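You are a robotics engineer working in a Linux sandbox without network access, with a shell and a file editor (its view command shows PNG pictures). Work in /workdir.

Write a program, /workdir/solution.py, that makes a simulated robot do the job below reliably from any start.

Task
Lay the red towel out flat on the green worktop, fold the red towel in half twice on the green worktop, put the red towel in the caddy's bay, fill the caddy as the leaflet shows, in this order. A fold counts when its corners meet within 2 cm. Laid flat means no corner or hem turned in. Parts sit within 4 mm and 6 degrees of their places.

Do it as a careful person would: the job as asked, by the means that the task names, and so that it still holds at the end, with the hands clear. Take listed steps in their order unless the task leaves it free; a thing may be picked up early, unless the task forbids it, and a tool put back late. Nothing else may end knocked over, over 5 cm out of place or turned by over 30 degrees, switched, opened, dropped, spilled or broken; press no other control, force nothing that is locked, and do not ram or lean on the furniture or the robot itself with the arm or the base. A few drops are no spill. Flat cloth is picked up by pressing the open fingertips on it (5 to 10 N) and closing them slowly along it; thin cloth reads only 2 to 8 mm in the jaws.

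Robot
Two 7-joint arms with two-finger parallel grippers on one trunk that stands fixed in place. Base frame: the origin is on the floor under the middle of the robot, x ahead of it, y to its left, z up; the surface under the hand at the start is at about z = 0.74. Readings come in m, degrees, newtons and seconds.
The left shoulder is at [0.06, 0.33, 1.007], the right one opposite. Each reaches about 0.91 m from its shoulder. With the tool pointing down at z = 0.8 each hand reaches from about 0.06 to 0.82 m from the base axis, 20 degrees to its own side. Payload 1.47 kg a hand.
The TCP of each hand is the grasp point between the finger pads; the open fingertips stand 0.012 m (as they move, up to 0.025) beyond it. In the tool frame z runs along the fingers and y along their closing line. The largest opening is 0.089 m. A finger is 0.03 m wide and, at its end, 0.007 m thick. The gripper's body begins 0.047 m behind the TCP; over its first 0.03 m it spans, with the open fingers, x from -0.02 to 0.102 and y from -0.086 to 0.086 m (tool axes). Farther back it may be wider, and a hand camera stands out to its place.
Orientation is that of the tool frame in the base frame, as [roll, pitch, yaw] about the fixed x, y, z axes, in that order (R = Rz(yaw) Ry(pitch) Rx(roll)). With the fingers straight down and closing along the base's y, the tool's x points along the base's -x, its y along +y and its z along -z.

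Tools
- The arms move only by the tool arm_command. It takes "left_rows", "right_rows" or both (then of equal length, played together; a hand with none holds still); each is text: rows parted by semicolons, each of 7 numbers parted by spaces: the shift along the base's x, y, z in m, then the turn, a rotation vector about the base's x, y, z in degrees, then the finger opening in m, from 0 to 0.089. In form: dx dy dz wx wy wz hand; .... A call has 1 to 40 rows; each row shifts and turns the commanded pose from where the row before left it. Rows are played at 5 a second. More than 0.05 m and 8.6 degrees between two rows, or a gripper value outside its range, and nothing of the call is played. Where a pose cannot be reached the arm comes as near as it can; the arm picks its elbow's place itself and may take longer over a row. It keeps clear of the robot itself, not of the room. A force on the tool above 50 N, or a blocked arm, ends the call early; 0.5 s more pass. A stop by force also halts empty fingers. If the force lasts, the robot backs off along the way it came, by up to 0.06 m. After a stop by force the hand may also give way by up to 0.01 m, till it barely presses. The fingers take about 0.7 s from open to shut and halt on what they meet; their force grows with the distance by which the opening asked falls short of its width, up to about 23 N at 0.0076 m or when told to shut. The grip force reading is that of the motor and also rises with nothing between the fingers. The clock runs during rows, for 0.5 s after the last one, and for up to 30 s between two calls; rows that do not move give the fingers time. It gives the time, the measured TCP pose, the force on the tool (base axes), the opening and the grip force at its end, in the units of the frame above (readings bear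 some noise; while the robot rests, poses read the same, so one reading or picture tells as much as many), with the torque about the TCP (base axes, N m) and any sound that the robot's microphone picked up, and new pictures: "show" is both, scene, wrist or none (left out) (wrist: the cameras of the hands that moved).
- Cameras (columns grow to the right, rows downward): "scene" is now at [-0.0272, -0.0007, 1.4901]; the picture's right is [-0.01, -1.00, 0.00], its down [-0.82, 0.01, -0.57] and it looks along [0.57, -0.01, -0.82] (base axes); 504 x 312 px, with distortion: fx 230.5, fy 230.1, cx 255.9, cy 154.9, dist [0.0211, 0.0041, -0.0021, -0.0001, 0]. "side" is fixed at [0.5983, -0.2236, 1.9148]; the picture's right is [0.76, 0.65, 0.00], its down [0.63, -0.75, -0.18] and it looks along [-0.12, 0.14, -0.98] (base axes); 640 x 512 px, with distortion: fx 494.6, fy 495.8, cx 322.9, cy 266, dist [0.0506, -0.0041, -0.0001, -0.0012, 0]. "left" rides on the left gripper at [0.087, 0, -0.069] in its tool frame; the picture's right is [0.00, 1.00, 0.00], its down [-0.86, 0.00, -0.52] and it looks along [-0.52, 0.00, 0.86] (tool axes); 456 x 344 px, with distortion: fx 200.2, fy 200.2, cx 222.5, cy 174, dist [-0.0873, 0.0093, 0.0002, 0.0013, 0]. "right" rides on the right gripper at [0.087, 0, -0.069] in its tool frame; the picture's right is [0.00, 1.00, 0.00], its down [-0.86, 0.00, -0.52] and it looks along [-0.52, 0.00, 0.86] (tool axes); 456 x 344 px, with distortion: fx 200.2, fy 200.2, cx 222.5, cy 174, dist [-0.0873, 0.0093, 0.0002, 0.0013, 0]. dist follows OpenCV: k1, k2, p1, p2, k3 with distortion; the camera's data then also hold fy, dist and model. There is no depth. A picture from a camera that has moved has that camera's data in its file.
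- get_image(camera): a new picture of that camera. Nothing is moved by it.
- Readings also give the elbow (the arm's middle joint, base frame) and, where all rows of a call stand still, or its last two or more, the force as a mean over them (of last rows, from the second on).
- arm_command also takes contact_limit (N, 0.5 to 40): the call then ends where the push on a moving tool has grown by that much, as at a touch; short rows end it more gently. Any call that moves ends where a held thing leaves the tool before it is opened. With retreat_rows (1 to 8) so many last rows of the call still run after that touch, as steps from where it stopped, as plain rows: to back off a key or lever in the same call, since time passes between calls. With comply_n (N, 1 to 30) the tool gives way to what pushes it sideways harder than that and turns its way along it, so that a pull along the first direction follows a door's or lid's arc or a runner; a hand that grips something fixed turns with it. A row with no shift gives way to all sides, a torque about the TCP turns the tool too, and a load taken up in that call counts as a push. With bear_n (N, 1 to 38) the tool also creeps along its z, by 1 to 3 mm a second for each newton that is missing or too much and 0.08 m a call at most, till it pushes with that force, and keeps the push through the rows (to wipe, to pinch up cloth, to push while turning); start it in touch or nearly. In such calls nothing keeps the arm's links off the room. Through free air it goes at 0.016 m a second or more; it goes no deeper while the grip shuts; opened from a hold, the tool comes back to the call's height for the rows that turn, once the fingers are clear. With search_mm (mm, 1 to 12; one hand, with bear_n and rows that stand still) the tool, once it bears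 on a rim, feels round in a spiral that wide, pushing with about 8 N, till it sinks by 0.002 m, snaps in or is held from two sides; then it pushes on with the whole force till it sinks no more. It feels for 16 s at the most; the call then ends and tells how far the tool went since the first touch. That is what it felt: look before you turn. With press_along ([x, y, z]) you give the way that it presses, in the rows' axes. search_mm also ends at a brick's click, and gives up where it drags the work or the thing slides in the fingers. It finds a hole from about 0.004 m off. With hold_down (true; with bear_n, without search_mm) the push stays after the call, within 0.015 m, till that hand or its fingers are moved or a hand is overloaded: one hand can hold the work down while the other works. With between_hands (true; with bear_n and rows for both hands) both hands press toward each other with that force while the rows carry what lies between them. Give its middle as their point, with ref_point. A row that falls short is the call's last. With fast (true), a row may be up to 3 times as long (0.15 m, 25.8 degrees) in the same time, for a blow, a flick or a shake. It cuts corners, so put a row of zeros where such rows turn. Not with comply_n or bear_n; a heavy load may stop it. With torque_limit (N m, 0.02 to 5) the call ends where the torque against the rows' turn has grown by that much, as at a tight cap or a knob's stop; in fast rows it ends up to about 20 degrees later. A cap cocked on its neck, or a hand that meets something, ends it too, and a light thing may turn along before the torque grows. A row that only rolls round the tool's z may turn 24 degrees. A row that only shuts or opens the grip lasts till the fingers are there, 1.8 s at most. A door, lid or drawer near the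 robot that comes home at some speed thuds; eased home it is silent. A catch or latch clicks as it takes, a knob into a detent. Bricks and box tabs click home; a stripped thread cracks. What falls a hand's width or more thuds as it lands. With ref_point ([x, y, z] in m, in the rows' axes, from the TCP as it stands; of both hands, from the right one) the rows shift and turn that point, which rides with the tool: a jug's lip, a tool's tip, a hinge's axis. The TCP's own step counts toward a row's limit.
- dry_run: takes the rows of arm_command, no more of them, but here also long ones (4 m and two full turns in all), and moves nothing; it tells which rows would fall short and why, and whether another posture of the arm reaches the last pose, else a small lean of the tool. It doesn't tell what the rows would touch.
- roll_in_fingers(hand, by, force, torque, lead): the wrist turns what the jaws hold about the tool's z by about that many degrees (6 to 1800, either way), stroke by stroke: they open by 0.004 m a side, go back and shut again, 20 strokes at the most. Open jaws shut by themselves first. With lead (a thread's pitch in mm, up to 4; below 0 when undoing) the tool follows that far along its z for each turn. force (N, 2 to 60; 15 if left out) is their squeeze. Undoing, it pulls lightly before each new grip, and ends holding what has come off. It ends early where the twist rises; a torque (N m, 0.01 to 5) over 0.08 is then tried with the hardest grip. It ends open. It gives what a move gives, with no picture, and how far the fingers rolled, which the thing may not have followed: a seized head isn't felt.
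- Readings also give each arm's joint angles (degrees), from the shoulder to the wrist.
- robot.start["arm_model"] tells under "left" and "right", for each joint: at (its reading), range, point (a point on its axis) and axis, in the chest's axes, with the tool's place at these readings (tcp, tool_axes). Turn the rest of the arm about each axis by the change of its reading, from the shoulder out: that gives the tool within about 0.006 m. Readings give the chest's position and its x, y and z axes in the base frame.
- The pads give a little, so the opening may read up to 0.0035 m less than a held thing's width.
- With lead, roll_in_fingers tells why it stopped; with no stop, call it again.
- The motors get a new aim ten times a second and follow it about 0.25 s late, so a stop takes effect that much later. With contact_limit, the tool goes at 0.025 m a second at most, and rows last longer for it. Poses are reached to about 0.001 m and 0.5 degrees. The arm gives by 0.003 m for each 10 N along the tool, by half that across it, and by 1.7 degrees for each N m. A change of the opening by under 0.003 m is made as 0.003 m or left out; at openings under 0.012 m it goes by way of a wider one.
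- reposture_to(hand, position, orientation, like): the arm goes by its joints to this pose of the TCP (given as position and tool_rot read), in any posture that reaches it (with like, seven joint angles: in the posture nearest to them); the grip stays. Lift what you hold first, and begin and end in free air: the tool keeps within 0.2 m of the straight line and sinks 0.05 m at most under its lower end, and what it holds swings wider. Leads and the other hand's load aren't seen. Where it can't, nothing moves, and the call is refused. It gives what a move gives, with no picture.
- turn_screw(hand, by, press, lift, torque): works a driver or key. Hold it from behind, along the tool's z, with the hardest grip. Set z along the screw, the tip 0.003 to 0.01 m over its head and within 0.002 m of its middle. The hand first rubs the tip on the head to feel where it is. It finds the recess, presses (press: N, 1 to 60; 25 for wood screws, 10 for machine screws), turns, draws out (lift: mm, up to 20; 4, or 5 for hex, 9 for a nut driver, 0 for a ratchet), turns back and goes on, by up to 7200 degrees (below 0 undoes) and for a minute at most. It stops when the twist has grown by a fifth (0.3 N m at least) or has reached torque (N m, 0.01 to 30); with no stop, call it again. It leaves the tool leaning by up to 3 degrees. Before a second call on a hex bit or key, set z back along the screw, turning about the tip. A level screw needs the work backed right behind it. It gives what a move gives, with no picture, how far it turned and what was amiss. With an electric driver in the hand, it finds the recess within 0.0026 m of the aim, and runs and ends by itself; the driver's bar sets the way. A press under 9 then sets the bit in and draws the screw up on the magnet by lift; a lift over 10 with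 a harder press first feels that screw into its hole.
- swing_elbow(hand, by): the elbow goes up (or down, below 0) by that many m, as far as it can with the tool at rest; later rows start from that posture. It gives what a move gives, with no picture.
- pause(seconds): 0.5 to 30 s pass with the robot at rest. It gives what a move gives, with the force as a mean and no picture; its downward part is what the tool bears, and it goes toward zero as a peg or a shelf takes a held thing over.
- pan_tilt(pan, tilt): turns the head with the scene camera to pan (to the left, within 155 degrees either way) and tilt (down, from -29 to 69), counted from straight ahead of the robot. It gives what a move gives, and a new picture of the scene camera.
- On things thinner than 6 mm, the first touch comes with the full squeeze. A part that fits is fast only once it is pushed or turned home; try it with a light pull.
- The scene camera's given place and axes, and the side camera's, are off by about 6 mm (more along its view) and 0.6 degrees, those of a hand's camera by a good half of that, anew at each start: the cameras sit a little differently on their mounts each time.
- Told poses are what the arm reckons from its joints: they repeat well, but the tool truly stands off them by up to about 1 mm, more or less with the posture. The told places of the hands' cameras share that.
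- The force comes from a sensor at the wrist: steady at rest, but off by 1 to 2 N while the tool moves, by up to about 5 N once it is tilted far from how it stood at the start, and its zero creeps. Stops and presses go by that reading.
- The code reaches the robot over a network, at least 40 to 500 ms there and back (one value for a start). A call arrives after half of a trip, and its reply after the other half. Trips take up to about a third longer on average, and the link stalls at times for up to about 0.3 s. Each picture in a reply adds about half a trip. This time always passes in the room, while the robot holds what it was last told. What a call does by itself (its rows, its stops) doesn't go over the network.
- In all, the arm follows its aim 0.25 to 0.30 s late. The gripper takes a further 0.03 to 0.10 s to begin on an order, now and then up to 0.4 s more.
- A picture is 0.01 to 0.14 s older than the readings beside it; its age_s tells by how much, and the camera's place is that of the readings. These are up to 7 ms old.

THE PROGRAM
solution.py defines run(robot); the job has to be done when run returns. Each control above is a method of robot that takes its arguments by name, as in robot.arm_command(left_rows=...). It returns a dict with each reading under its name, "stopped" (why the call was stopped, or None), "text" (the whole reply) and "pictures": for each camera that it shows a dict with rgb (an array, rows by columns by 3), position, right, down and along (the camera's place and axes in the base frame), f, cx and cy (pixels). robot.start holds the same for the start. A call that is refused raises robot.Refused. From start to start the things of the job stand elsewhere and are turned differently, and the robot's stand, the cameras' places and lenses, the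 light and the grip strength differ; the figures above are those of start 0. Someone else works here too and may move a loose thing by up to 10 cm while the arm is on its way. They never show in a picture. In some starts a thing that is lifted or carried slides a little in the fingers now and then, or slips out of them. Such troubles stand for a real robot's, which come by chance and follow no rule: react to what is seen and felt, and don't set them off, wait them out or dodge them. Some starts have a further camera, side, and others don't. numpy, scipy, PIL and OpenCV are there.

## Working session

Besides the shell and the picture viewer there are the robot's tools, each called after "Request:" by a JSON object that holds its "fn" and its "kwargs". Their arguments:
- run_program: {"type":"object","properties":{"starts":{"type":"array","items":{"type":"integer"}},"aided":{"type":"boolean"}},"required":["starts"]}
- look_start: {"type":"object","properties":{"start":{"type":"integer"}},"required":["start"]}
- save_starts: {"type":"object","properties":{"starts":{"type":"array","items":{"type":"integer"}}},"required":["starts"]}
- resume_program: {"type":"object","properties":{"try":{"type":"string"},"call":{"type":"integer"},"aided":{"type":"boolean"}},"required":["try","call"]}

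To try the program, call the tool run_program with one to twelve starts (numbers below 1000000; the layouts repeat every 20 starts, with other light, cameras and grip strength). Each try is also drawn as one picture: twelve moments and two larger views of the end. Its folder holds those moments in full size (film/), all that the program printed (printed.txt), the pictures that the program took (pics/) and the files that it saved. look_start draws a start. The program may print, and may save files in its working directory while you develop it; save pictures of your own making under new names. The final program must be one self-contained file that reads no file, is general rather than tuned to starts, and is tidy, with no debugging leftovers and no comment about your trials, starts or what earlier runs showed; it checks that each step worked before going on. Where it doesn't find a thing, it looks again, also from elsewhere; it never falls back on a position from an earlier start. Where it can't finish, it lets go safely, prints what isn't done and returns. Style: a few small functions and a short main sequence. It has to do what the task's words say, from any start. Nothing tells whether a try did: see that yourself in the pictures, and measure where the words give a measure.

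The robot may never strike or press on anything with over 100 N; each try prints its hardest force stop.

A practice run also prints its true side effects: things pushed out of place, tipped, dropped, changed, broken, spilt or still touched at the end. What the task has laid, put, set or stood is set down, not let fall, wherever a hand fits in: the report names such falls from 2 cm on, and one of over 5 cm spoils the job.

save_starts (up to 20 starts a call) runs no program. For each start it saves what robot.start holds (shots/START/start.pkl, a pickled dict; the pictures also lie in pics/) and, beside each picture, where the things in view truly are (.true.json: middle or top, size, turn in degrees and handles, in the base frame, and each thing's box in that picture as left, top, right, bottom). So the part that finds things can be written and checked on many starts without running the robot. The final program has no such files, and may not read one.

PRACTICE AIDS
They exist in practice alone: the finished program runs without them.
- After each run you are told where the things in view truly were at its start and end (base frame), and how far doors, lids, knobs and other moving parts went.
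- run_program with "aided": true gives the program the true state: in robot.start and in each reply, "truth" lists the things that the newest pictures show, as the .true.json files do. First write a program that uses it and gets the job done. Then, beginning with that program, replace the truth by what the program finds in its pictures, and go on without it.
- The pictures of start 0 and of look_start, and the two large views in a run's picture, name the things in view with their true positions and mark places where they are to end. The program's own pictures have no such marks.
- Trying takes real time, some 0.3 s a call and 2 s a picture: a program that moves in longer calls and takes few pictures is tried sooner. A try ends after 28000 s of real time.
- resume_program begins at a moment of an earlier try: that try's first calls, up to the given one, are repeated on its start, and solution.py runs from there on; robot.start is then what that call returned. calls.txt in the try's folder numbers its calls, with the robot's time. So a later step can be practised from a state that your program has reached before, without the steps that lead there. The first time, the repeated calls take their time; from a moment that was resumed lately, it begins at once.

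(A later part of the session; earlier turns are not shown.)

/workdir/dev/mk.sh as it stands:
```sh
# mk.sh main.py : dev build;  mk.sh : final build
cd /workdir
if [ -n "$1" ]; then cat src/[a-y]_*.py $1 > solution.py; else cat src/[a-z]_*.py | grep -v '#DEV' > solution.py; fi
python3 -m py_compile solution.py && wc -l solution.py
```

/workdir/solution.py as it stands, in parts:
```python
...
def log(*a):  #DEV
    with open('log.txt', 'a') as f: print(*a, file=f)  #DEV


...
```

```bash
cd /workdir && cat src/d_items.py src/e_scene.py src/f_cloth.py src/h_fill.py
```

```text
# ---------------------------------------------------------------- finding the condiments

def worktop_nearby(plan, layer):
    """What a layer reads on the bare worktop round each cell."""
    bare = (abs(plan.red) < 0.09) & (abs(plan.red + plan.blue) < 0.13) & (plan.light > -0.6)
    return ndimage.uniform_filter(np.where(bare, layer, 0), 70) / (ndimage.uniform_filter(bare * 1.0, 70) + 1e-3)


def is_red(plan):
    return ramp(plan.red, 0.35, 0.85)


def is_yellow(plan):
    return ramp(-plan.blue, 0.15, 0.6) * ramp(plan.red, 0.7, 0.5)


def is_black(plan):
    return ramp(worktop_nearby(plan, plan.light) - plan.light, 0.2, 0.6) * ramp(plan.red, 0.35, 0.2)


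def is_silvery(plan):
    pale = plan.red + plan.blue
    return ramp(pale, worktop_nearby(plan, pale) + 0.04, 0.2) * ramp(plan.red, 0.28, 0.2) * ramp(plan.light, -0.7, -0.4)


# A part is a colour test and a convex profile of (height, radius) pairs; grip is the TCP's height over the foot.
Item = namedtuple("Item", "name radius height grip parts")
BOTTLE = [(0.001, 0.018), (0.005, 0.0235), (0.099, 0.0235), (0.131, 0.0173)]
NOZZLE = [(0.131, 0.007), (0.156, 0.002)]
POT = [(0.001, 0.0185), (0.058, 0.0185)]
CAP = [(0.068, 0.019), (0.083, 0.013)]
LEAFLET_ORDER = (
    Item("ketchup bottle", 0.0235, 0.156, 0.114, [(is_red, NOZZLE), (is_red, BOTTLE)]),
    Item("mustard bottle", 0.0235, 0.156, 0.114, [(is_yellow, NOZZLE), (is_yellow, BOTTLE)]),
    Item("salt pot", 0.019, 0.083, 0.068, [(is_silvery, CAP), (is_silvery, POT)]),
    Item("pepper pot", 0.019, 0.083, 0.068, [(is_silvery, CAP), (is_black, POT)]),
)
Place = namedtuple("Place", "foot axis")


def surface(profile, place):
    """Points on the rings of a profile that is set on a place."""
    first = np.cross(place.axis, [1, 0, 0] if abs(place.axis[2]) > 0.5 else UP)
    frame = np.array([first, np.cross(place.axis, first)]) / length(first)
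    return np.vstack([place.foot + height * place.axis + circle(radius) @ frame for height, radius in profile])


def ground_under(caddy, xy, radius=0.0):
    """Height of what a thing of this radius rests on: the worktop, the towel in the bay, the rack or a hole's floor."""
    local = turned(xy - caddy[:2], -caddy[2])
    if (abs(local) > CADDY_HALF).any():
        return TABLE
    if local[0] < RACK_EDGE:
        return HOLE_FLOOR + 0.004
    in_hole = (length(HOLES - local) < 0.006) & (np.array(HOLE_RADII) > radius)
    return HOLE_FLOOR if radius and in_hole.any() else RIM


def item_colours(plan, room, caddy, item):
    """For each part, +1 where its colour shows, -1 where another does, and 0 where that tells nothing."""
    x, y = np.moveaxis(plan.xy, -1, 0)
    beyond = (x < room.front + 0.01) | (x > room.leaflet_foot - 0.012) | (y < room.right + 0.012)
    over_caddy = (abs(turned(plan.xy - caddy[:2], -caddy[2])) < CADDY_HALF + 0.02).all(-1)
    doubtful = {is_red: over_caddy & (plan.red < 1.15), is_yellow: False, is_silvery: beyond, is_black: beyond}
    colours = [(np.nan_to_num(2 * test(plan) - 1), doubtful[test]) for test, _ in item.parts]
    return [np.where(doubt, np.minimum(colour, 0), colour) for colour, doubt in colours]


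def silhouette_match(plan, colours, item, place):
    """For each part, the sum of its colour over its silhouette, and the silhouette's area."""
    hulls = [plan.cells(plan.shadow(surface(profile, place))) for _, profile in item.parts]
    low = np.maximum(np.vstack(hulls).min(0).astype(int) - 2, 0)
    window = tuple(slice(a, max(a, b)) for a, b in zip(low, np.vstack(hulls).max(0).astype(int) + 3))
    covered = np.zeros(plan.seen[window].shape)
    sums = np.zeros((len(hulls), 2))
    for index, hull in enumerate(hulls if covered.size else []):
        mask = np.zeros(covered.shape, np.uint8)
        cv2.fillConvexPoly(mask, cv2.convexHull(np.int32((hull - low)[:, ::-1] * 16)), 255, cv2.LINE_AA, 4)
        share = np.maximum(mask / 255 - covered, 0)
        covered += share
        sums[index] = np.sum(share * colours[index][window]), np.sum(share * plan.seen[window])
    return sums


def item_guesses(plan, colours, item):
    """Rough middles of the item, standing (x, y) and lying (x, y, bearing), from the patches of its colours."""
    patches = ndimage.binary_opening(np.max(colours, axis=0) > 0, iterations=4)
    for patch in [p for p in blobs(patches, 400) if (colours[0][p] > 0).sum() > 150][:5]:
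        seen_at = plan.xy[patch].mean(0)
        standing, lying = (seen_at + (plan.eye[:2] - seen_at) * up / (plan.eye[2] - TABLE) for up in (0.55 * item.height, item.radius))
        way = bearing(np.linalg.svd(plan.xy[patch] - seen_at, full_matrices=False)[2][0])
        yield from (standing, np.append(lying, way), np.append(lying, way + 180))


def cap_first(view, item, place):
    """The place of a lying white pot, turned about if need be: its cap has dark flanks, its body is evenly bright."""
    middle = place.foot + place.axis * item.height / 2
    plan = Plan(view, middle[:2] - 0.06, middle[:2] + 0.06, middle[2] + 0.008)
    along, across = np.moveaxis(turned(plan.xy - middle[:2], -bearing(place.axis)), -1, 0)
    ahead, behind = (plan.light[(abs(along - end) < 0.009) & (abs(across) < 0.015)].mean() for end in (0.029, -0.029))
    log('cap', ahead, behind)  #DEV
    return Place(2 * middle - place.foot, -place.axis) if ahead > behind else place


def find_item(views, room, caddy, item, guess=None):
    """The item's place, standing or lying, or None; with a guess it is only sought there."""
    def place_of(v):
        if len(v) == 2:
            return Place(np.append(v, ground_under(caddy, v, item.radius)), UP)
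        foot = v[:2] - unit(v[2]) * item.height / 2
        return Place(np.append(foot, ground_under(caddy, v[:2]) + item.radius), np.append(unit(v[2]), 0))

    def match(v):
        return sum(silhouette_match(plan, c, item, place_of(v)) for plan, c in zip(plans, colours))

    def convincing(v):
        (top, top_area), (body, body_area) = match(v)
        expected = guess is not None or length(v[:2] - on_caddy(caddy, HOLES[LEAFLET_ORDER.index(item)])) < 0.008
        if expected and len(v) == 2:
            return top > 0.15 * top_area + 100
        return top + body > 0.4 * (top_area + body_area) and body > 0.15 * body_area + 20

    window = [(room.front - 0.08, room.right - 0.06), (room.leaflet_foot + 0.1, room.leaflet_left + 0.35)]
    plans = [Plan(view, *(window if guess is None else (guess[:2] - 0.16, guess[:2] + 0.16))) for view in views]
    colours = [item_colours(plan, room, caddy, item) for plan in plans]
    guesses = [guess] if guess is not None else [g for plan, c in zip(plans, colours) for g in item_guesses(plan, c, item)]
    fits = [climb(lambda v: match(v)[:, 0].sum() / 1000, g, np.array([0.008, 0.008, 8])[:len(g)]) for g in guesses]
    log('item', item.name, [(v.round(3).tolist(), match(v).round().tolist()) for v in sorted(fits, key=lambda v: -match(v)[:, 0].sum())[:3]])  #DEV
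    fits = [v for v in fits if convincing(v)]
    return place_of(max(fits, key=lambda v: match(v)[:, 0].sum())) if fits else None


# ---------------------------------------------------------------- keeping clear, looking about

def shell(low, high):
    """Points on the faces of a box, about 2 cm apart."""
    axes = [np.linspace(a, b, int((b - a) / 0.02) + 2) for a, b in zip(low, high)]
    points = np.stack(np.meshgrid(*axes), -1).reshape(-1, 3)
    return points[(np.isclose(points, low) | np.isclose(points, high)).any(1)]


HAND_BODY = np.vstack([shell((-0.02, -0.086, -0.077), (0.102, 0.086, -0.047)),
                       shell((-0.05, -0.06, -0.15), (0.115, 0.06, -0.077))])


def hand_points(p, load=None):
    half = max(p[6] / 2, load.radius if load else 0)
    finger = np.array([[x, half + y, z] for x in (-0.015, 0.015) for y, z in ((0.008, 0.015), (0.012, -0.015), (0.03, -0.045))])
    points = [HAND_BODY, finger, finger * [1, -1, 1]]
    if load:
        points.append(surface([(0, load.radius), (0.04, load.radius)], Place(load.grip * UP, -UP)))
    return attitude(p).apply(np.vstack(points)) + p[:3]


def clearance(scene, p, load=None, but=None):
    """The gap between the hand with its load and the walls, leaflet, caddy and condiments other than one."""
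    room, points = scene.room, hand_points(p, load)
    x, y, z = points.T
    leaflet = [0.94 * (room.leaflet_foot - x) + 0.34 * (z - TABLE), y - room.leaflet_left, room.right + 0.1 - y, z - TABLE - 0.27]
    local = turned(points[:, :2] - scene.caddy[:2], -scene.caddy[2])
    caddy, stowed = [*(abs(local) - CADDY_HALF).T, z - RIM], [*(abs(local - BAY) - BAY_HALF + 0.02).T, z - RIM - 0.02]
    gaps = [y - room.right, room.left - y, room.leaflet_foot + 0.2 - x, *(np.max(sides, axis=0) for sides in (leaflet, caddy, stowed))]
    for item, place in scene.places:
        if item is not but:
            up = np.clip((points - place.foot) @ place.axis, 0, item.height - item.radius)
            gaps.append(length(points - place.foot - np.outer(up, place.axis)) - item.radius)
    return np.min(gaps)


def wrist_allows(hand, p):
    return abs(p[3] - azimuth(hand, p)) < 168


def viewpoint(hand, xy, height, heading=0.0):
    """The pose whose camera sees this place from above, at this height over the worktop."""
    way = unit(heading)
    for lean in (20, 12, 4, -4, -12):
        back = 0.087 - 0.0015 * lean + height * np.tan(np.radians(lean - 15))
        p = pose(xy - way * back, TABLE + height - 0.095, heading, OPEN, way * lean)
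        if wrist_out(hand, p) > 0.15:
            break
    return in_reach(hand, p)


def go_to_rest(arms, hands):
    arms.move({hand: [in_reach(hand, changed(arms.at(hand), z=1.1)), changed(REST[hand], z=1.15, heading=arms.at(hand)[3], lean=(0, 0))]
               for hand in hands})
    for hand in hands:
        arms.unwind(hand, REST[hand])


def travel(arms, hand, goal, over):
    """Go to a pose: up, across at no less than a height, and down; by way of the rest pose if the arm winds up."""
    def falls_short():
        start = arms.at(hand)
        return arms.move({hand: [in_reach(hand, changed(p, z=max(start[2], goal[2], over))) for p in (start, goal)] + [goal]})

    if falls_short() or arms.twisted(hand):
        log('RECOVER', hand)  #DEV
        go_to_rest(arms, [hand])
        if falls_short():
            raise Failed(f"the {hand} hand did not get to its place")


def look_from(arms, hand, xy, height, heading=0.0, over=0.95):
    travel(arms, hand, viewpoint(hand, np.asarray(xy, float), height, heading), over)
    return arms.look(hand)


Scene = namedtuple("Scene", "room caddy places")
REST = {LEFT: pose((0.33, 0.3), 1.27, 0, OPEN, (20, 0)), RIGHT: pose((0.33, -0.33), 1.27, 0, OPEN, (20, 0))}


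def park(arms, hand):
    travel(arms, hand, in_reach(hand, pose((0.38, 1.1 * SHOULDER[hand][1]), 1.12, 0, OPEN)), 0.95)


def get_ready(arms):
    """Bring both hands to rest above the worktop, cameras forward, survey it and check the cameras."""
    go_to_rest(arms, REST)
    views = {hand: arms.look(hand) for hand in REST}
    room = find_room(views.values())
    scene = Scene(room, locate_caddy(arms, room, [views[RIGHT]]), [])
    log(scene)  #DEV
    for hand in REST:
        calibrate(arms, scene, hand)
    return scene


def locate_caddy(arms, room, views=(), empty=range(4)):
    spots = [(room.front + x, room.right + y) for x, y in ((0.17, 0.45), (0.22, 0.35), (0.2, 0.55))]
    for view in chain(views, (look_from(arms, RIGHT, spot, 0.42) for spot in spots)):
        caddy = find_caddy(view, room, empty)
        if caddy is not None:
            return caddy
    raise Failed("the caddy was not found")


def calibrate(arms, scene, hand):
    """Find where the hand's camera sits, from its fingertips against the bare worktop."""
    for x, y in ((0.2, 0.0), (0.26, 0.05), (0.23, -0.03)):
        spot = (scene.room.front + x, free_from(scene) + 0.1 + y)
        travel(arms, hand, in_reach(hand, pose(spot, 0.86, 0, OPEN)), 1.05)
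        shift, contrast = camera_shift(arms.look(hand), arms.width(hand))
        log('shift', hand, shift * 1000, contrast)  #DEV
        if contrast > 0.3 and length(shift) < 0.015:
            arms.camera_shift[hand] = shift
            break
    park(arms, hand)


def free_from(scene):
    """The y from which the worktop, to the left of the caddy and the leaflet, is free for the towel."""
    return max(on_caddy(scene.caddy, box(*CADDY_HALF))[:, 1].max() + 0.04, scene.room.leaflet_left + 0.08)


# ---------------------------------------------------------------- seeing the towel

TOWEL_LENGTH, TOWEL_WIDTH, STRIPE_PITCH = 0.45, 0.30, 0.05
Tip = namedtuple("Tip", "xy inward angle blunt bent askew")


class Cloth:
    """The towel's outline on the worktop, as a view shows it, with a point each millimetre."""

    def __init__(self, view, scene):
        room = scene.room
        self.plan = plan = Plan(view, (room.front - 0.06, free_from(scene) - 0.2), (room.front + 0.57, room.left), TABLE + 0.002)
        off_caddy = (abs(turned(plan.xy - scene.caddy[:2], -scene.caddy[2])) > CADDY_HALF + 0.012).any(-1)
        off_leaflet = (plan.xy[..., 0] < room.leaflet_foot - 0.015) | (plan.xy[..., 1] > room.leaflet_left + 0.03)
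        cover = np.exp(plan.light - worktop_nearby(plan, plan.light)) * (plan.red + 1.5 * plan.blue)
        red = ((cover > 0.37) | (plan.red > 0.6)) & ndimage.binary_dilation(plan.red > 0.6, iterations=13)
        red &= off_caddy & off_leaflet & (plan.xy[..., 0] > room.front + 0.004)
        patches = blobs(ndimage.binary_opening(ndimage.binary_closing(red, iterations=2), iterations=2), 1500)
        if not patches:
            raise Failed("the towel was not found")
        self.mask = ndimage.binary_fill_holes(patches[0])
        self.middle, self.area = plan.xy[self.mask].mean(0), self.mask.sum() * plan.step ** 2
        cells = max(cv2.findContours(np.uint8(self.mask), cv2.RETR_EXTERNAL, cv2.CHAIN_APPROX_NONE)[0], key=len)[:, 0, ::-1]
        self.edge = evenly(ndimage.gaussian_filter1d(plan.low + cells * plan.step, 1.5, axis=0, mode="wrap"))
        self.visible = plan.sample(ndimage.binary_erosion(plan.seen, iterations=5) * 1.0, self.edge) > 0.5

    def tips(self):
        """The pointed places of the outline."""
        before, after = (np.roll(self.edge, k, axis=0) - self.edge for k in (25, -25))
        opening = (bearing(before.T) - bearing(after.T)) % 360
        sharpest = (opening == ndimage.minimum_filter1d(opening, 45, mode="wrap")) & (opening < 140)
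        in_view = ndimage.minimum_filter1d(self.visible, 51, mode="wrap")
        return [self.tip_at(index) for index in np.flatnonzero(sharpest & in_view)]

    def tip_at(self, index):
        sides = [self.edge.take(index + way * np.arange(8, 45), axis=0, mode="wrap") for way in (-1, 1)]
        middles = [side.mean(0) for side in sides]
        ways = [np.linalg.svd(side - m)[2][0] for side, m in zip(sides, middles)]
        ways = [way * np.sign(way @ (m - self.edge[index])) for way, m in zip(ways, middles)]
        bent = max(np.std((side - m) @ turned(way, 90)) for side, m, way in zip(sides, middles, ways))
< truncated lines 299-327 >
...where(inner, self.plan.red - self.plan.red[inner].mean(), 0) * np.exp(-2j * np.pi * plain / STRIPE_PITCH)
        wave = ndimage.gaussian_filter(wave, 22)
        usual = wave[inner].mean()
        return plain + (np.angle(usual) + np.angle(wave / usual)) * STRIPE_PITCH / (2 * np.pi)

    def sides(self, heading):
        """For the outline's two sides that face against and along a heading: their points and their places on the weave."""
        heading, local = self.frame(heading)
        low, high = local.min(0), local.max(0)
        between = (local[:, 1] > low[1] + 0.035) & (local[:, 1] < high[1] - 0.035)
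        sides = [self.edge[between & (way * local[:, 0] > 0)] for way in (-1, 1)]
        thread = self.thread(heading)
        return sides, [self.plan.sample(thread, side) for side in sides], thread

    def is_open(self):
        return self.area > 0.86 * TOWEL_LENGTH * TOWEL_WIDTH

    def turned_in(self, allowed):
        """Where the outline falls most short of a rectangle of the weave that has the towel's size; None if it lies flat."""
        heading = self.lengthwise()
        (_, ends, along), (_, hems, across) = self.sides(heading), self.sides(heading + 90)
        low = np.array([np.percentile(places[0], 25) for places in (ends, hems)])
        high = np.array([np.percentile(places[1], 75) for places in (ends, hems)])
        full = outline((low + high) / 2 + box(*(high - low) / 2), 100)
        shown = np.stack([self.plan.sample(thread, self.edge) for thread in (along, across)], -1)
        gaps = np.nan_to_num(length(full[:, None] - shown), nan=1)
        worst = gaps[gaps.min(1).argmax()]
        log('flat', round(worst.min() * 1000, 1), high - low)  #DEV
        if worst.min() > allowed or (high - low < [TOWEL_LENGTH - 0.017, TOWEL_WIDTH - 0.017]).any() or not self.visible.all():
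            return self.edge[worst.argmin()]
        return None

    def skew(self):
        """How much farther to the left the far corners of the towel's ends lie than their near ones."""
        ends = [turned(end - self.middle, -self.lengthwise()) for end in self.sides(90)[0]]
        return -TOWEL_WIDTH * np.mean([np.polyfit(end[:, 1], end[:, 0], 1)[0] for end in ends])

    def halving_line(self, heading, inset):
        """The ends, so far inside the outline, of the thread in about this direction that halves the cloth."""
        _, ends, thread = self.sides(heading + 90)
        half = np.mean([np.median(end) for end in ends])
        heading = self.frame(heading)[0]
        inside = [side + way * inset * unit(heading) for side, way in zip(self.sides(heading)[0], (1, -1))]
        return np.array([side[np.argsort(abs(self.plan.sample(thread, side) - half))[:15]].mean(0) for side in inside])

    def margins(self):
        """The places on the weave of the near side and of the right end."""
        return np.array([np.median(self.sides(heading)[1][0]) for heading in (0, 90)])

    def far_left(self, heading):
        """The corner between the outline's far side, which has about this bearing, and its left end, and that side's bearing."""
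        tip = self.edge[(self.edge @ unit(heading - 35)).argmax()]
        for reach in (0.03, 0.012, 0.006):
            across, along = turned(self.edge - tip, -heading - 90).T
            side, end = (abs(across) < reach) & (abs(along - 0.085) < 0.07), (abs(along) < reach) & (abs(across - 0.05) < 0.035)
            if min(side.sum(), end.sum()) < 30:
                raise Failed("the towel's end is out of shape")
            slope, offset = np.polyfit(along[side], across[side], 1)
            tip, heading = tip + turned([offset, np.median(along[end])], heading + 90), heading - np.degrees(slope)
        return tip, heading

    def drift(self, view, xy):
        """How far a closer view shows the cloth round a place from where this one does; NaN if it is not there."""
        close = Plan(view, xy - 0.08, xy + 0.08, self.plan.z, 0.002)

        def likeness(shift):
            both = np.array([close.red, self.plan.sample(self.plan.red, close.xy - shift)]).reshape(2, -1)
            return np.corrcoef(both[:, np.isfinite(both).all(0)])[0, 1]

        shift = climb(likeness, np.zeros(2), 0.003)
        log('drift', shift * 1000, round(likeness(shift), 2))  #DEV
        return shift if likeness(shift) > 0.7 else np.full(2, np.nan)


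def overhang(view, corner, heading, margins):
    """How far a top layer with these margins reaches beyond the sides that leave a corner along and across a heading."""
    plan = Plan(view, corner - 0.2, corner + 0.2, TABLE + 0.006)
    local = turned(plan.xy - corner, -heading)
    window = plan.seen & (abs(local - [0.065, 0.125]) < 0.05).all(-1) & (plan.red > 0.1)
    if window.sum() < 2000:
        raise Failed("the fold did not come to lie on the towel")
    pale = np.maximum(np.median(plan.red[window]) - plan.red[window], 0)
    wave = -pale @ np.exp(-2j * np.pi * local[window] / STRIPE_PITCH)
    return wrap(np.angle(wave) * STRIPE_PITCH / (2 * np.pi) - margins, STRIPE_PITCH)


def evenly(loop):
    """A closed line with its points a millimetre apart."""
    loop = np.vstack([loop, loop[:1]])
    along = np.append(0, np.cumsum(length(np.diff(loop, axis=0))))
    return np.stack([np.interp(np.arange(0, along[-1], 0.001), along, values) for values in loop.T], -1)


# ---------------------------------------------------------------- filling the caddy

OVER_ITEMS = 0.95


def survey_items(arms, room, index):
    """The caddy and the condiments, looking on from further places until the one that is due is found."""
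    spots = [(0.17, 0.45, 0), (0.2, 0.2, 0), (0.2, 0.33, 90), (0.12, 0.3, 0), (0.22, 0.7, 0)]
    views = []
    for x, y, heading in spots:
        views.append(look_from(arms, RIGHT, (room.front + x, room.right + y), 0.44, heading))
        if len(views) < 2:
            continue
        caddy = locate_caddy(arms, room, views, range(index, 4))
        done = [(item, Place(np.append(hole, HOLE_FLOOR), UP)) for item, hole in zip(LEAFLET_ORDER[:index], on_caddy(caddy, HOLES))]
        loose = [(item, find_item(views[-2:], room, caddy, item)) for item in LEAFLET_ORDER[index:]]
        if loose[0][1]:
            return Scene(room, caddy, done + [pair for pair in loose if pair[1]])
    raise Failed(f"the {LEAFLET_ORDER[index].name} was not found")


def best_grip(scene, item, xy, z, liked):
    """The pose for the fingers round a standing item whose heading leaves the hand the most room."""
    poses = [pose(xy, z + item.grip, heading, 2 * item.radius + 0.022) for heading in range(-180, 190, 10)]
    return max((p for p in poses if wrist_allows(RIGHT, p)),
               key=lambda p: min(clearance(scene, p, but=item), 0.03) - 3e-5 * abs(p[3] - liked))


def aim_at_hole(arms, scene, index, seat):
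    """The seating pose, corrected by a close look at the hole, or None if the hole is not there."""
    travel(arms, RIGHT, changed(seat, z=OVER_ITEMS, opening=OPEN), OVER_ITEMS)
    plan = Plan(arms.look(RIGHT), seat[:2] - 0.06, seat[:2] + 0.06, RIM, 0.0005)
    hole = seat[:2]
    for margin in (0.005, 0.0012):
        hole = climb(lambda xy: hole_contrast(plan, xy, index, margin), hole, margin)
    log('hole', hole, hole - seat[:2], hole_contrast(plan, hole, index, 0.002))  #DEV
    return changed(seat, hole - seat[:2]) if hole_contrast(plan, hole, index, 0.002) > 7 else None


def aim_at_item(arms, scene, item, grip):
    """The gripping pose, corrected by close looks from above, or None if the item does not stand near it."""
    for _ in range(3):
        travel(arms, RIGHT, changed(grip, z=grip[2] + 0.256 - item.height, opening=OPEN), OVER_ITEMS)
        place = find_item([arms.look(RIGHT)], scene.room, scene.caddy, item, grip[:2])
        if place is None or length(off := place.foot[:2] - grip[:2]) > 0.03:
            break
        grip = changed(grip, off)
        if length(off) < 0.008:
            return grip
    return None


def pick_up(arms, scene, item, grip):
    grip = aim_at_item(arms, scene, item, grip)
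    return grip is not None and not arms.move({RIGHT: [changed(grip, (0, 0, 0.06))]}) and close_on(arms, item, grip)


def close_on(arms, item, grip):
    arms.move({RIGHT: [grip]}, step=0.01, contact_limit=6)
    if arms.at(RIGHT)[2] > grip[2] + 0.006:
        return False
    arms.move({RIGHT: [changed(arms.at(RIGHT), opening=0)]}, rest=1)
    return holds(arms, item)


def holds(arms, item):
    return 1.4 * item.radius < arms.width(RIGHT) < 2 * item.radius + 0.004


def carrying_path(scene, item, start, goal):
    """The shortest way that keeps clear of the other things and over the worktop; a high one if no low one does."""
    def room_along(path):
        poses = np.vstack([np.linspace(a, b, 8) for a, b in zip([start] + path, path)])
        return min(min(clearance(scene, p, item, item), p[0] - scene.room.front - 0.025) for p in poses)

    middle = (start + goal) / 2
    detours = sorted(grid((-0.12, -0.12), (0.13, 0.13), 0.04).reshape(-1, 2), key=length)
    paths = [[changed(middle, d, heading=h), goal] for d in detours for h in (middle[3], goal[3], start[3])]
    least = min(0.008, room_along([start]), clearance(scene, goal, item, item)) - 0.001
    high = [changed(p, z=HOLE_FLOOR + 0.17 + item.grip) for p in (start, goal)] + [goal]
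    return next((path for path in paths if room_along(path) > least), high)


def lower_into_hole(arms, item, seat):
    """Lower the held item till it rests, feeling for the hole if it meets the rim; tells whether it is in."""
    def inside():
        return holds(arms, item) and arms.at(RIGHT)[2] < seat[2] + 0.02

    arms.move({RIGHT: [changed(seat, (0, 0, 0.034))]})
    arms.move({RIGHT: [changed(seat, (0, 0, -0.004))]}, step=0.008, contact_limit=4)
    if holds(arms, item) and not inside():
        arms.play({RIGHT: [[0] * 7] * 3}, bear_n=8, search_mm=5)
    if inside() and arms.at(RIGHT)[2] > seat[2] + 0.003:
        arms.move({RIGHT: [changed(arms.at(RIGHT), z=seat[2] - 0.002)]}, step=0.008, contact_limit=8)
    return inside()


def let_go(arms, item):
    here = changed(arms.at(RIGHT), opening=2 * item.radius + 0.022)
    arms.move({RIGHT: [here]}, rest=2)
    arms.move({RIGHT: [changed(here, -0.07 * attitude(here).apply(UP))]}, step=0.025)


def set_down(arms, item, p):
    """Put the held item on what lies under a pose."""
    if not arms.move({RIGHT: [changed(p, (0, 0, 0.025))]}, step=0.02):
        arms.move({RIGHT: [changed(p, (0, 0, -0.008))]}, step=0.008, contact_limit=3)
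    let_go(arms, item)


def move_to_hole(arms, scene, index):
    """One go at taking a standing item to its hole; tells whether it was felt to go in and is seen there."""
    item, place = scene.places[index]
    seat = best_grip(scene, item, on_caddy(scene.caddy, HOLES[index]), HOLE_FLOOR, 110)
    seat = aim_at_hole(arms, scene, index, seat)
    if seat is None or not pick_up(arms, scene, item, best_grip(scene, item, place.foot, place.foot[2], seat[3])):
        let_go(arms, item)
        return False
    taken, seat = arms.at(RIGHT), changed(seat, opening=0)
    start, goal = (changed(p, z=RIM + 0.014 + item.grip) for p in (taken, seat))
    path = carrying_path(scene, item, start, goal)
    log('path', np.array(path)[:, :4].round(3).tolist())  #DEV
    arms.move({RIGHT: [start] + path}, step=0.02)
    seated = holds(arms, item) and lower_into_hole(arms, item, seat)
    if holds(arms, item) and not seated:
        arms.move({RIGHT: path[::-1] + [start]}, step=0.02)
        set_down(arms, item, taken)
    else:
        let_go(arms, item)
    seen = aim_at_item(arms, scene, item, seat) if seated else None
    return seen is not None and length(seen[:2] - seat[:2]) < 0.006


def lying_grips(item, place):
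    """Poses for the fingers round a lying item, each with its distance from the foot, its lean toward it and its turn."""
    way = place.axis[:2]
    for lean, turn in ((28, 0), (18, 0), (0, 0), (0, 180), (15, 180), (-15, 0), (-15, 180)):
        for up in item.height * np.array([0.5, 0.4, 0.6, 0.25]):
            xy = place.foot[:2] + way * (up + lean / 3000)
            grip = pose(xy, place.foot[2] + 0.008, turnable(RIGHT, xy, bearing(way) + turn), 2 * item.radius + 0.014, -way * lean)
            if reachable(RIGHT, grip) and (lean < 18 or up > 0.3 * item.height):
                yield grip, up, lean, turn


def look_at_lying(arms, scene, item, place):
    """A lying item's place, corrected by a close look."""
    middle = place.foot[:2] + place.axis[:2] * item.height / 2
    view = look_from(arms, RIGHT, (middle[0], max(middle[1], scene.room.right + 0.13)), 0.32)
    place = find_item([view], scene.room, scene.caddy, item, np.append(middle, bearing(place.axis))) or place
    return cap_first(view, item, place) if item.parts[1][0] is is_silvery else place


def stand_up(arms, scene, index):
    """Set a lying item upright on the free worktop; from a tight place it is first only laid there."""
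    item, place = scene.places[index]
    place = look_at_lying(arms, scene, item, place)
    grips = [(min(clearance(scene, grip, but=item), 0.006), grip, *more) for grip, *more in lying_grips(item, place)]
    room, grip, up, lean, turn = max(grips, key=lambda g: g[0], default=[-1] * 5)
    log('stand_up', room, grip, up, lean, turn)  #DEV
    if room < -0.012:
        raise Failed(f"the {item.name} lies where the hand does not fit")
    travel(arms, RIGHT, changed(grip, (0, 0, 0.1)), 1.0)
    arms.move({RIGHT: [changed(grip, (0, 0, 0.04))]}, 0.02)
    if not close_on(arms, item, grip):
        return let_go(arms, item)
    spot = np.array([max(scene.room.front + 0.16, 0.44), free_from(scene) + 0.1])
    facing = azimuth(RIGHT, spot)
    heading = facing + np.copysign(turn * 0.6, grip[3] - facing)
    laid = pose(spot, TABLE + item.radius + 0.008, heading, 0, turned(grip[4:6], heading - grip[3]))
    path = [changed(p, z=0.96, opening=0) for p in (grip, laid)] + [changed(laid, z=0.88)]
    if lean >= 18:
        laid = pose(spot, TABLE + up + 0.008, facing, 0, unit(facing) * (90 - lean))
        path.append(changed(laid, z=0.88))
    arms.move({RIGHT: [in_reach(RIGHT, p) for p in path]}, step=0.03)
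    set_down(arms, item, laid) if holds(arms, item) else let_go(arms, item)


def is_seated(scene, index):
    item, place = scene.places[index]
    return place.axis[2] > 0.5 and length(place.foot[:2] - on_caddy(scene.caddy, HOLES[index])) < 0.006


def fill_hole(arms, room, index):
    for _ in range(8):
        scene = survey_items(arms, room, index)
        item, place = scene.places[index]
        log('fill', item.name, place, arms.things.get(item.name, {}).get('centre'), scene.caddy)  #DEV
        if place.axis[2] < 0.5:
            stand_up(arms, scene, index)
        elif is_seated(scene, index) or move_to_hole(arms, scene, index):
            return
    raise Failed(f"the {item.name} did not go into its hole")
```

```bash
cd /workdir && sh dev/mk.sh && (python3 -m pyflakes solution.py 2>/dev/null; python3 - <<'E'
import ast,re
s=open('/workdir/solution.py').read()
t=ast.parse(s)
names=set()
for n in ast.walk(t):
    if isinstance(n,(ast.FunctionDef,ast.ClassDef)): names.add(n.name)
for n in t.body:
    if isinstance(n,ast.Assign):
        for x in ast.walk(n.targets[0]):
            if isinstance(x,ast.Name): names.add(x.id)
    if isinstance(n,(ast.Import,ast.ImportFrom)):
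        for a in n.names: names.add(a.asname or a.name)
for n in sorted(names):
    if len(re.findall(r'\b'+n+r'\b',s))<2: print('unused',n)
print([w for w in ('log(','SNAP','pickle','truth') if re.search(r'(?<![.\w])'+re.escape(w),s)])
E
); cat dev/zs.py; ls runs/066_start187 | head -30
```

```text
1408 solution.py
[]
import re
TRY,START=map(int,re.findall(r'(\d+)_start(\d+)',os.getcwd())[0])
def SNAP(arms,tag=''):
    r=arms.robot.get_image(camera='scene'); arms.n+=1
    cv2.imwrite(f'h{arms.n:03d}.png',r['pictures']['scene']['rgb'][...,::-1])
    for t in r.get('truth') or []:
        if t['name']=='red towel': arms.things['red towel']=t; log(f'#{arms.n} snap',np.round(np.array(t['own_corners'])*1000).astype(int).tolist(),tag)
calls.txt
film
film.png
h064.png
h090.png
h102.png
h107.png
h109.png
h111.png
h113.png
log.txt
p005.pkl
p006.pkl
p008.pkl
p011.pkl
p015.pkl
p021.pkl
p023.pkl
p030.pkl
p037.pkl
p044.pkl
p050.pkl
p054.pkl
p055.pkl
p058.pkl
p059.pkl
p074.pkl
p080.pkl
p084.pkl
p087.pkl
```

```bash
cd /workdir && cp solution.py dev/final_a.py
```

```text
(no output)
```

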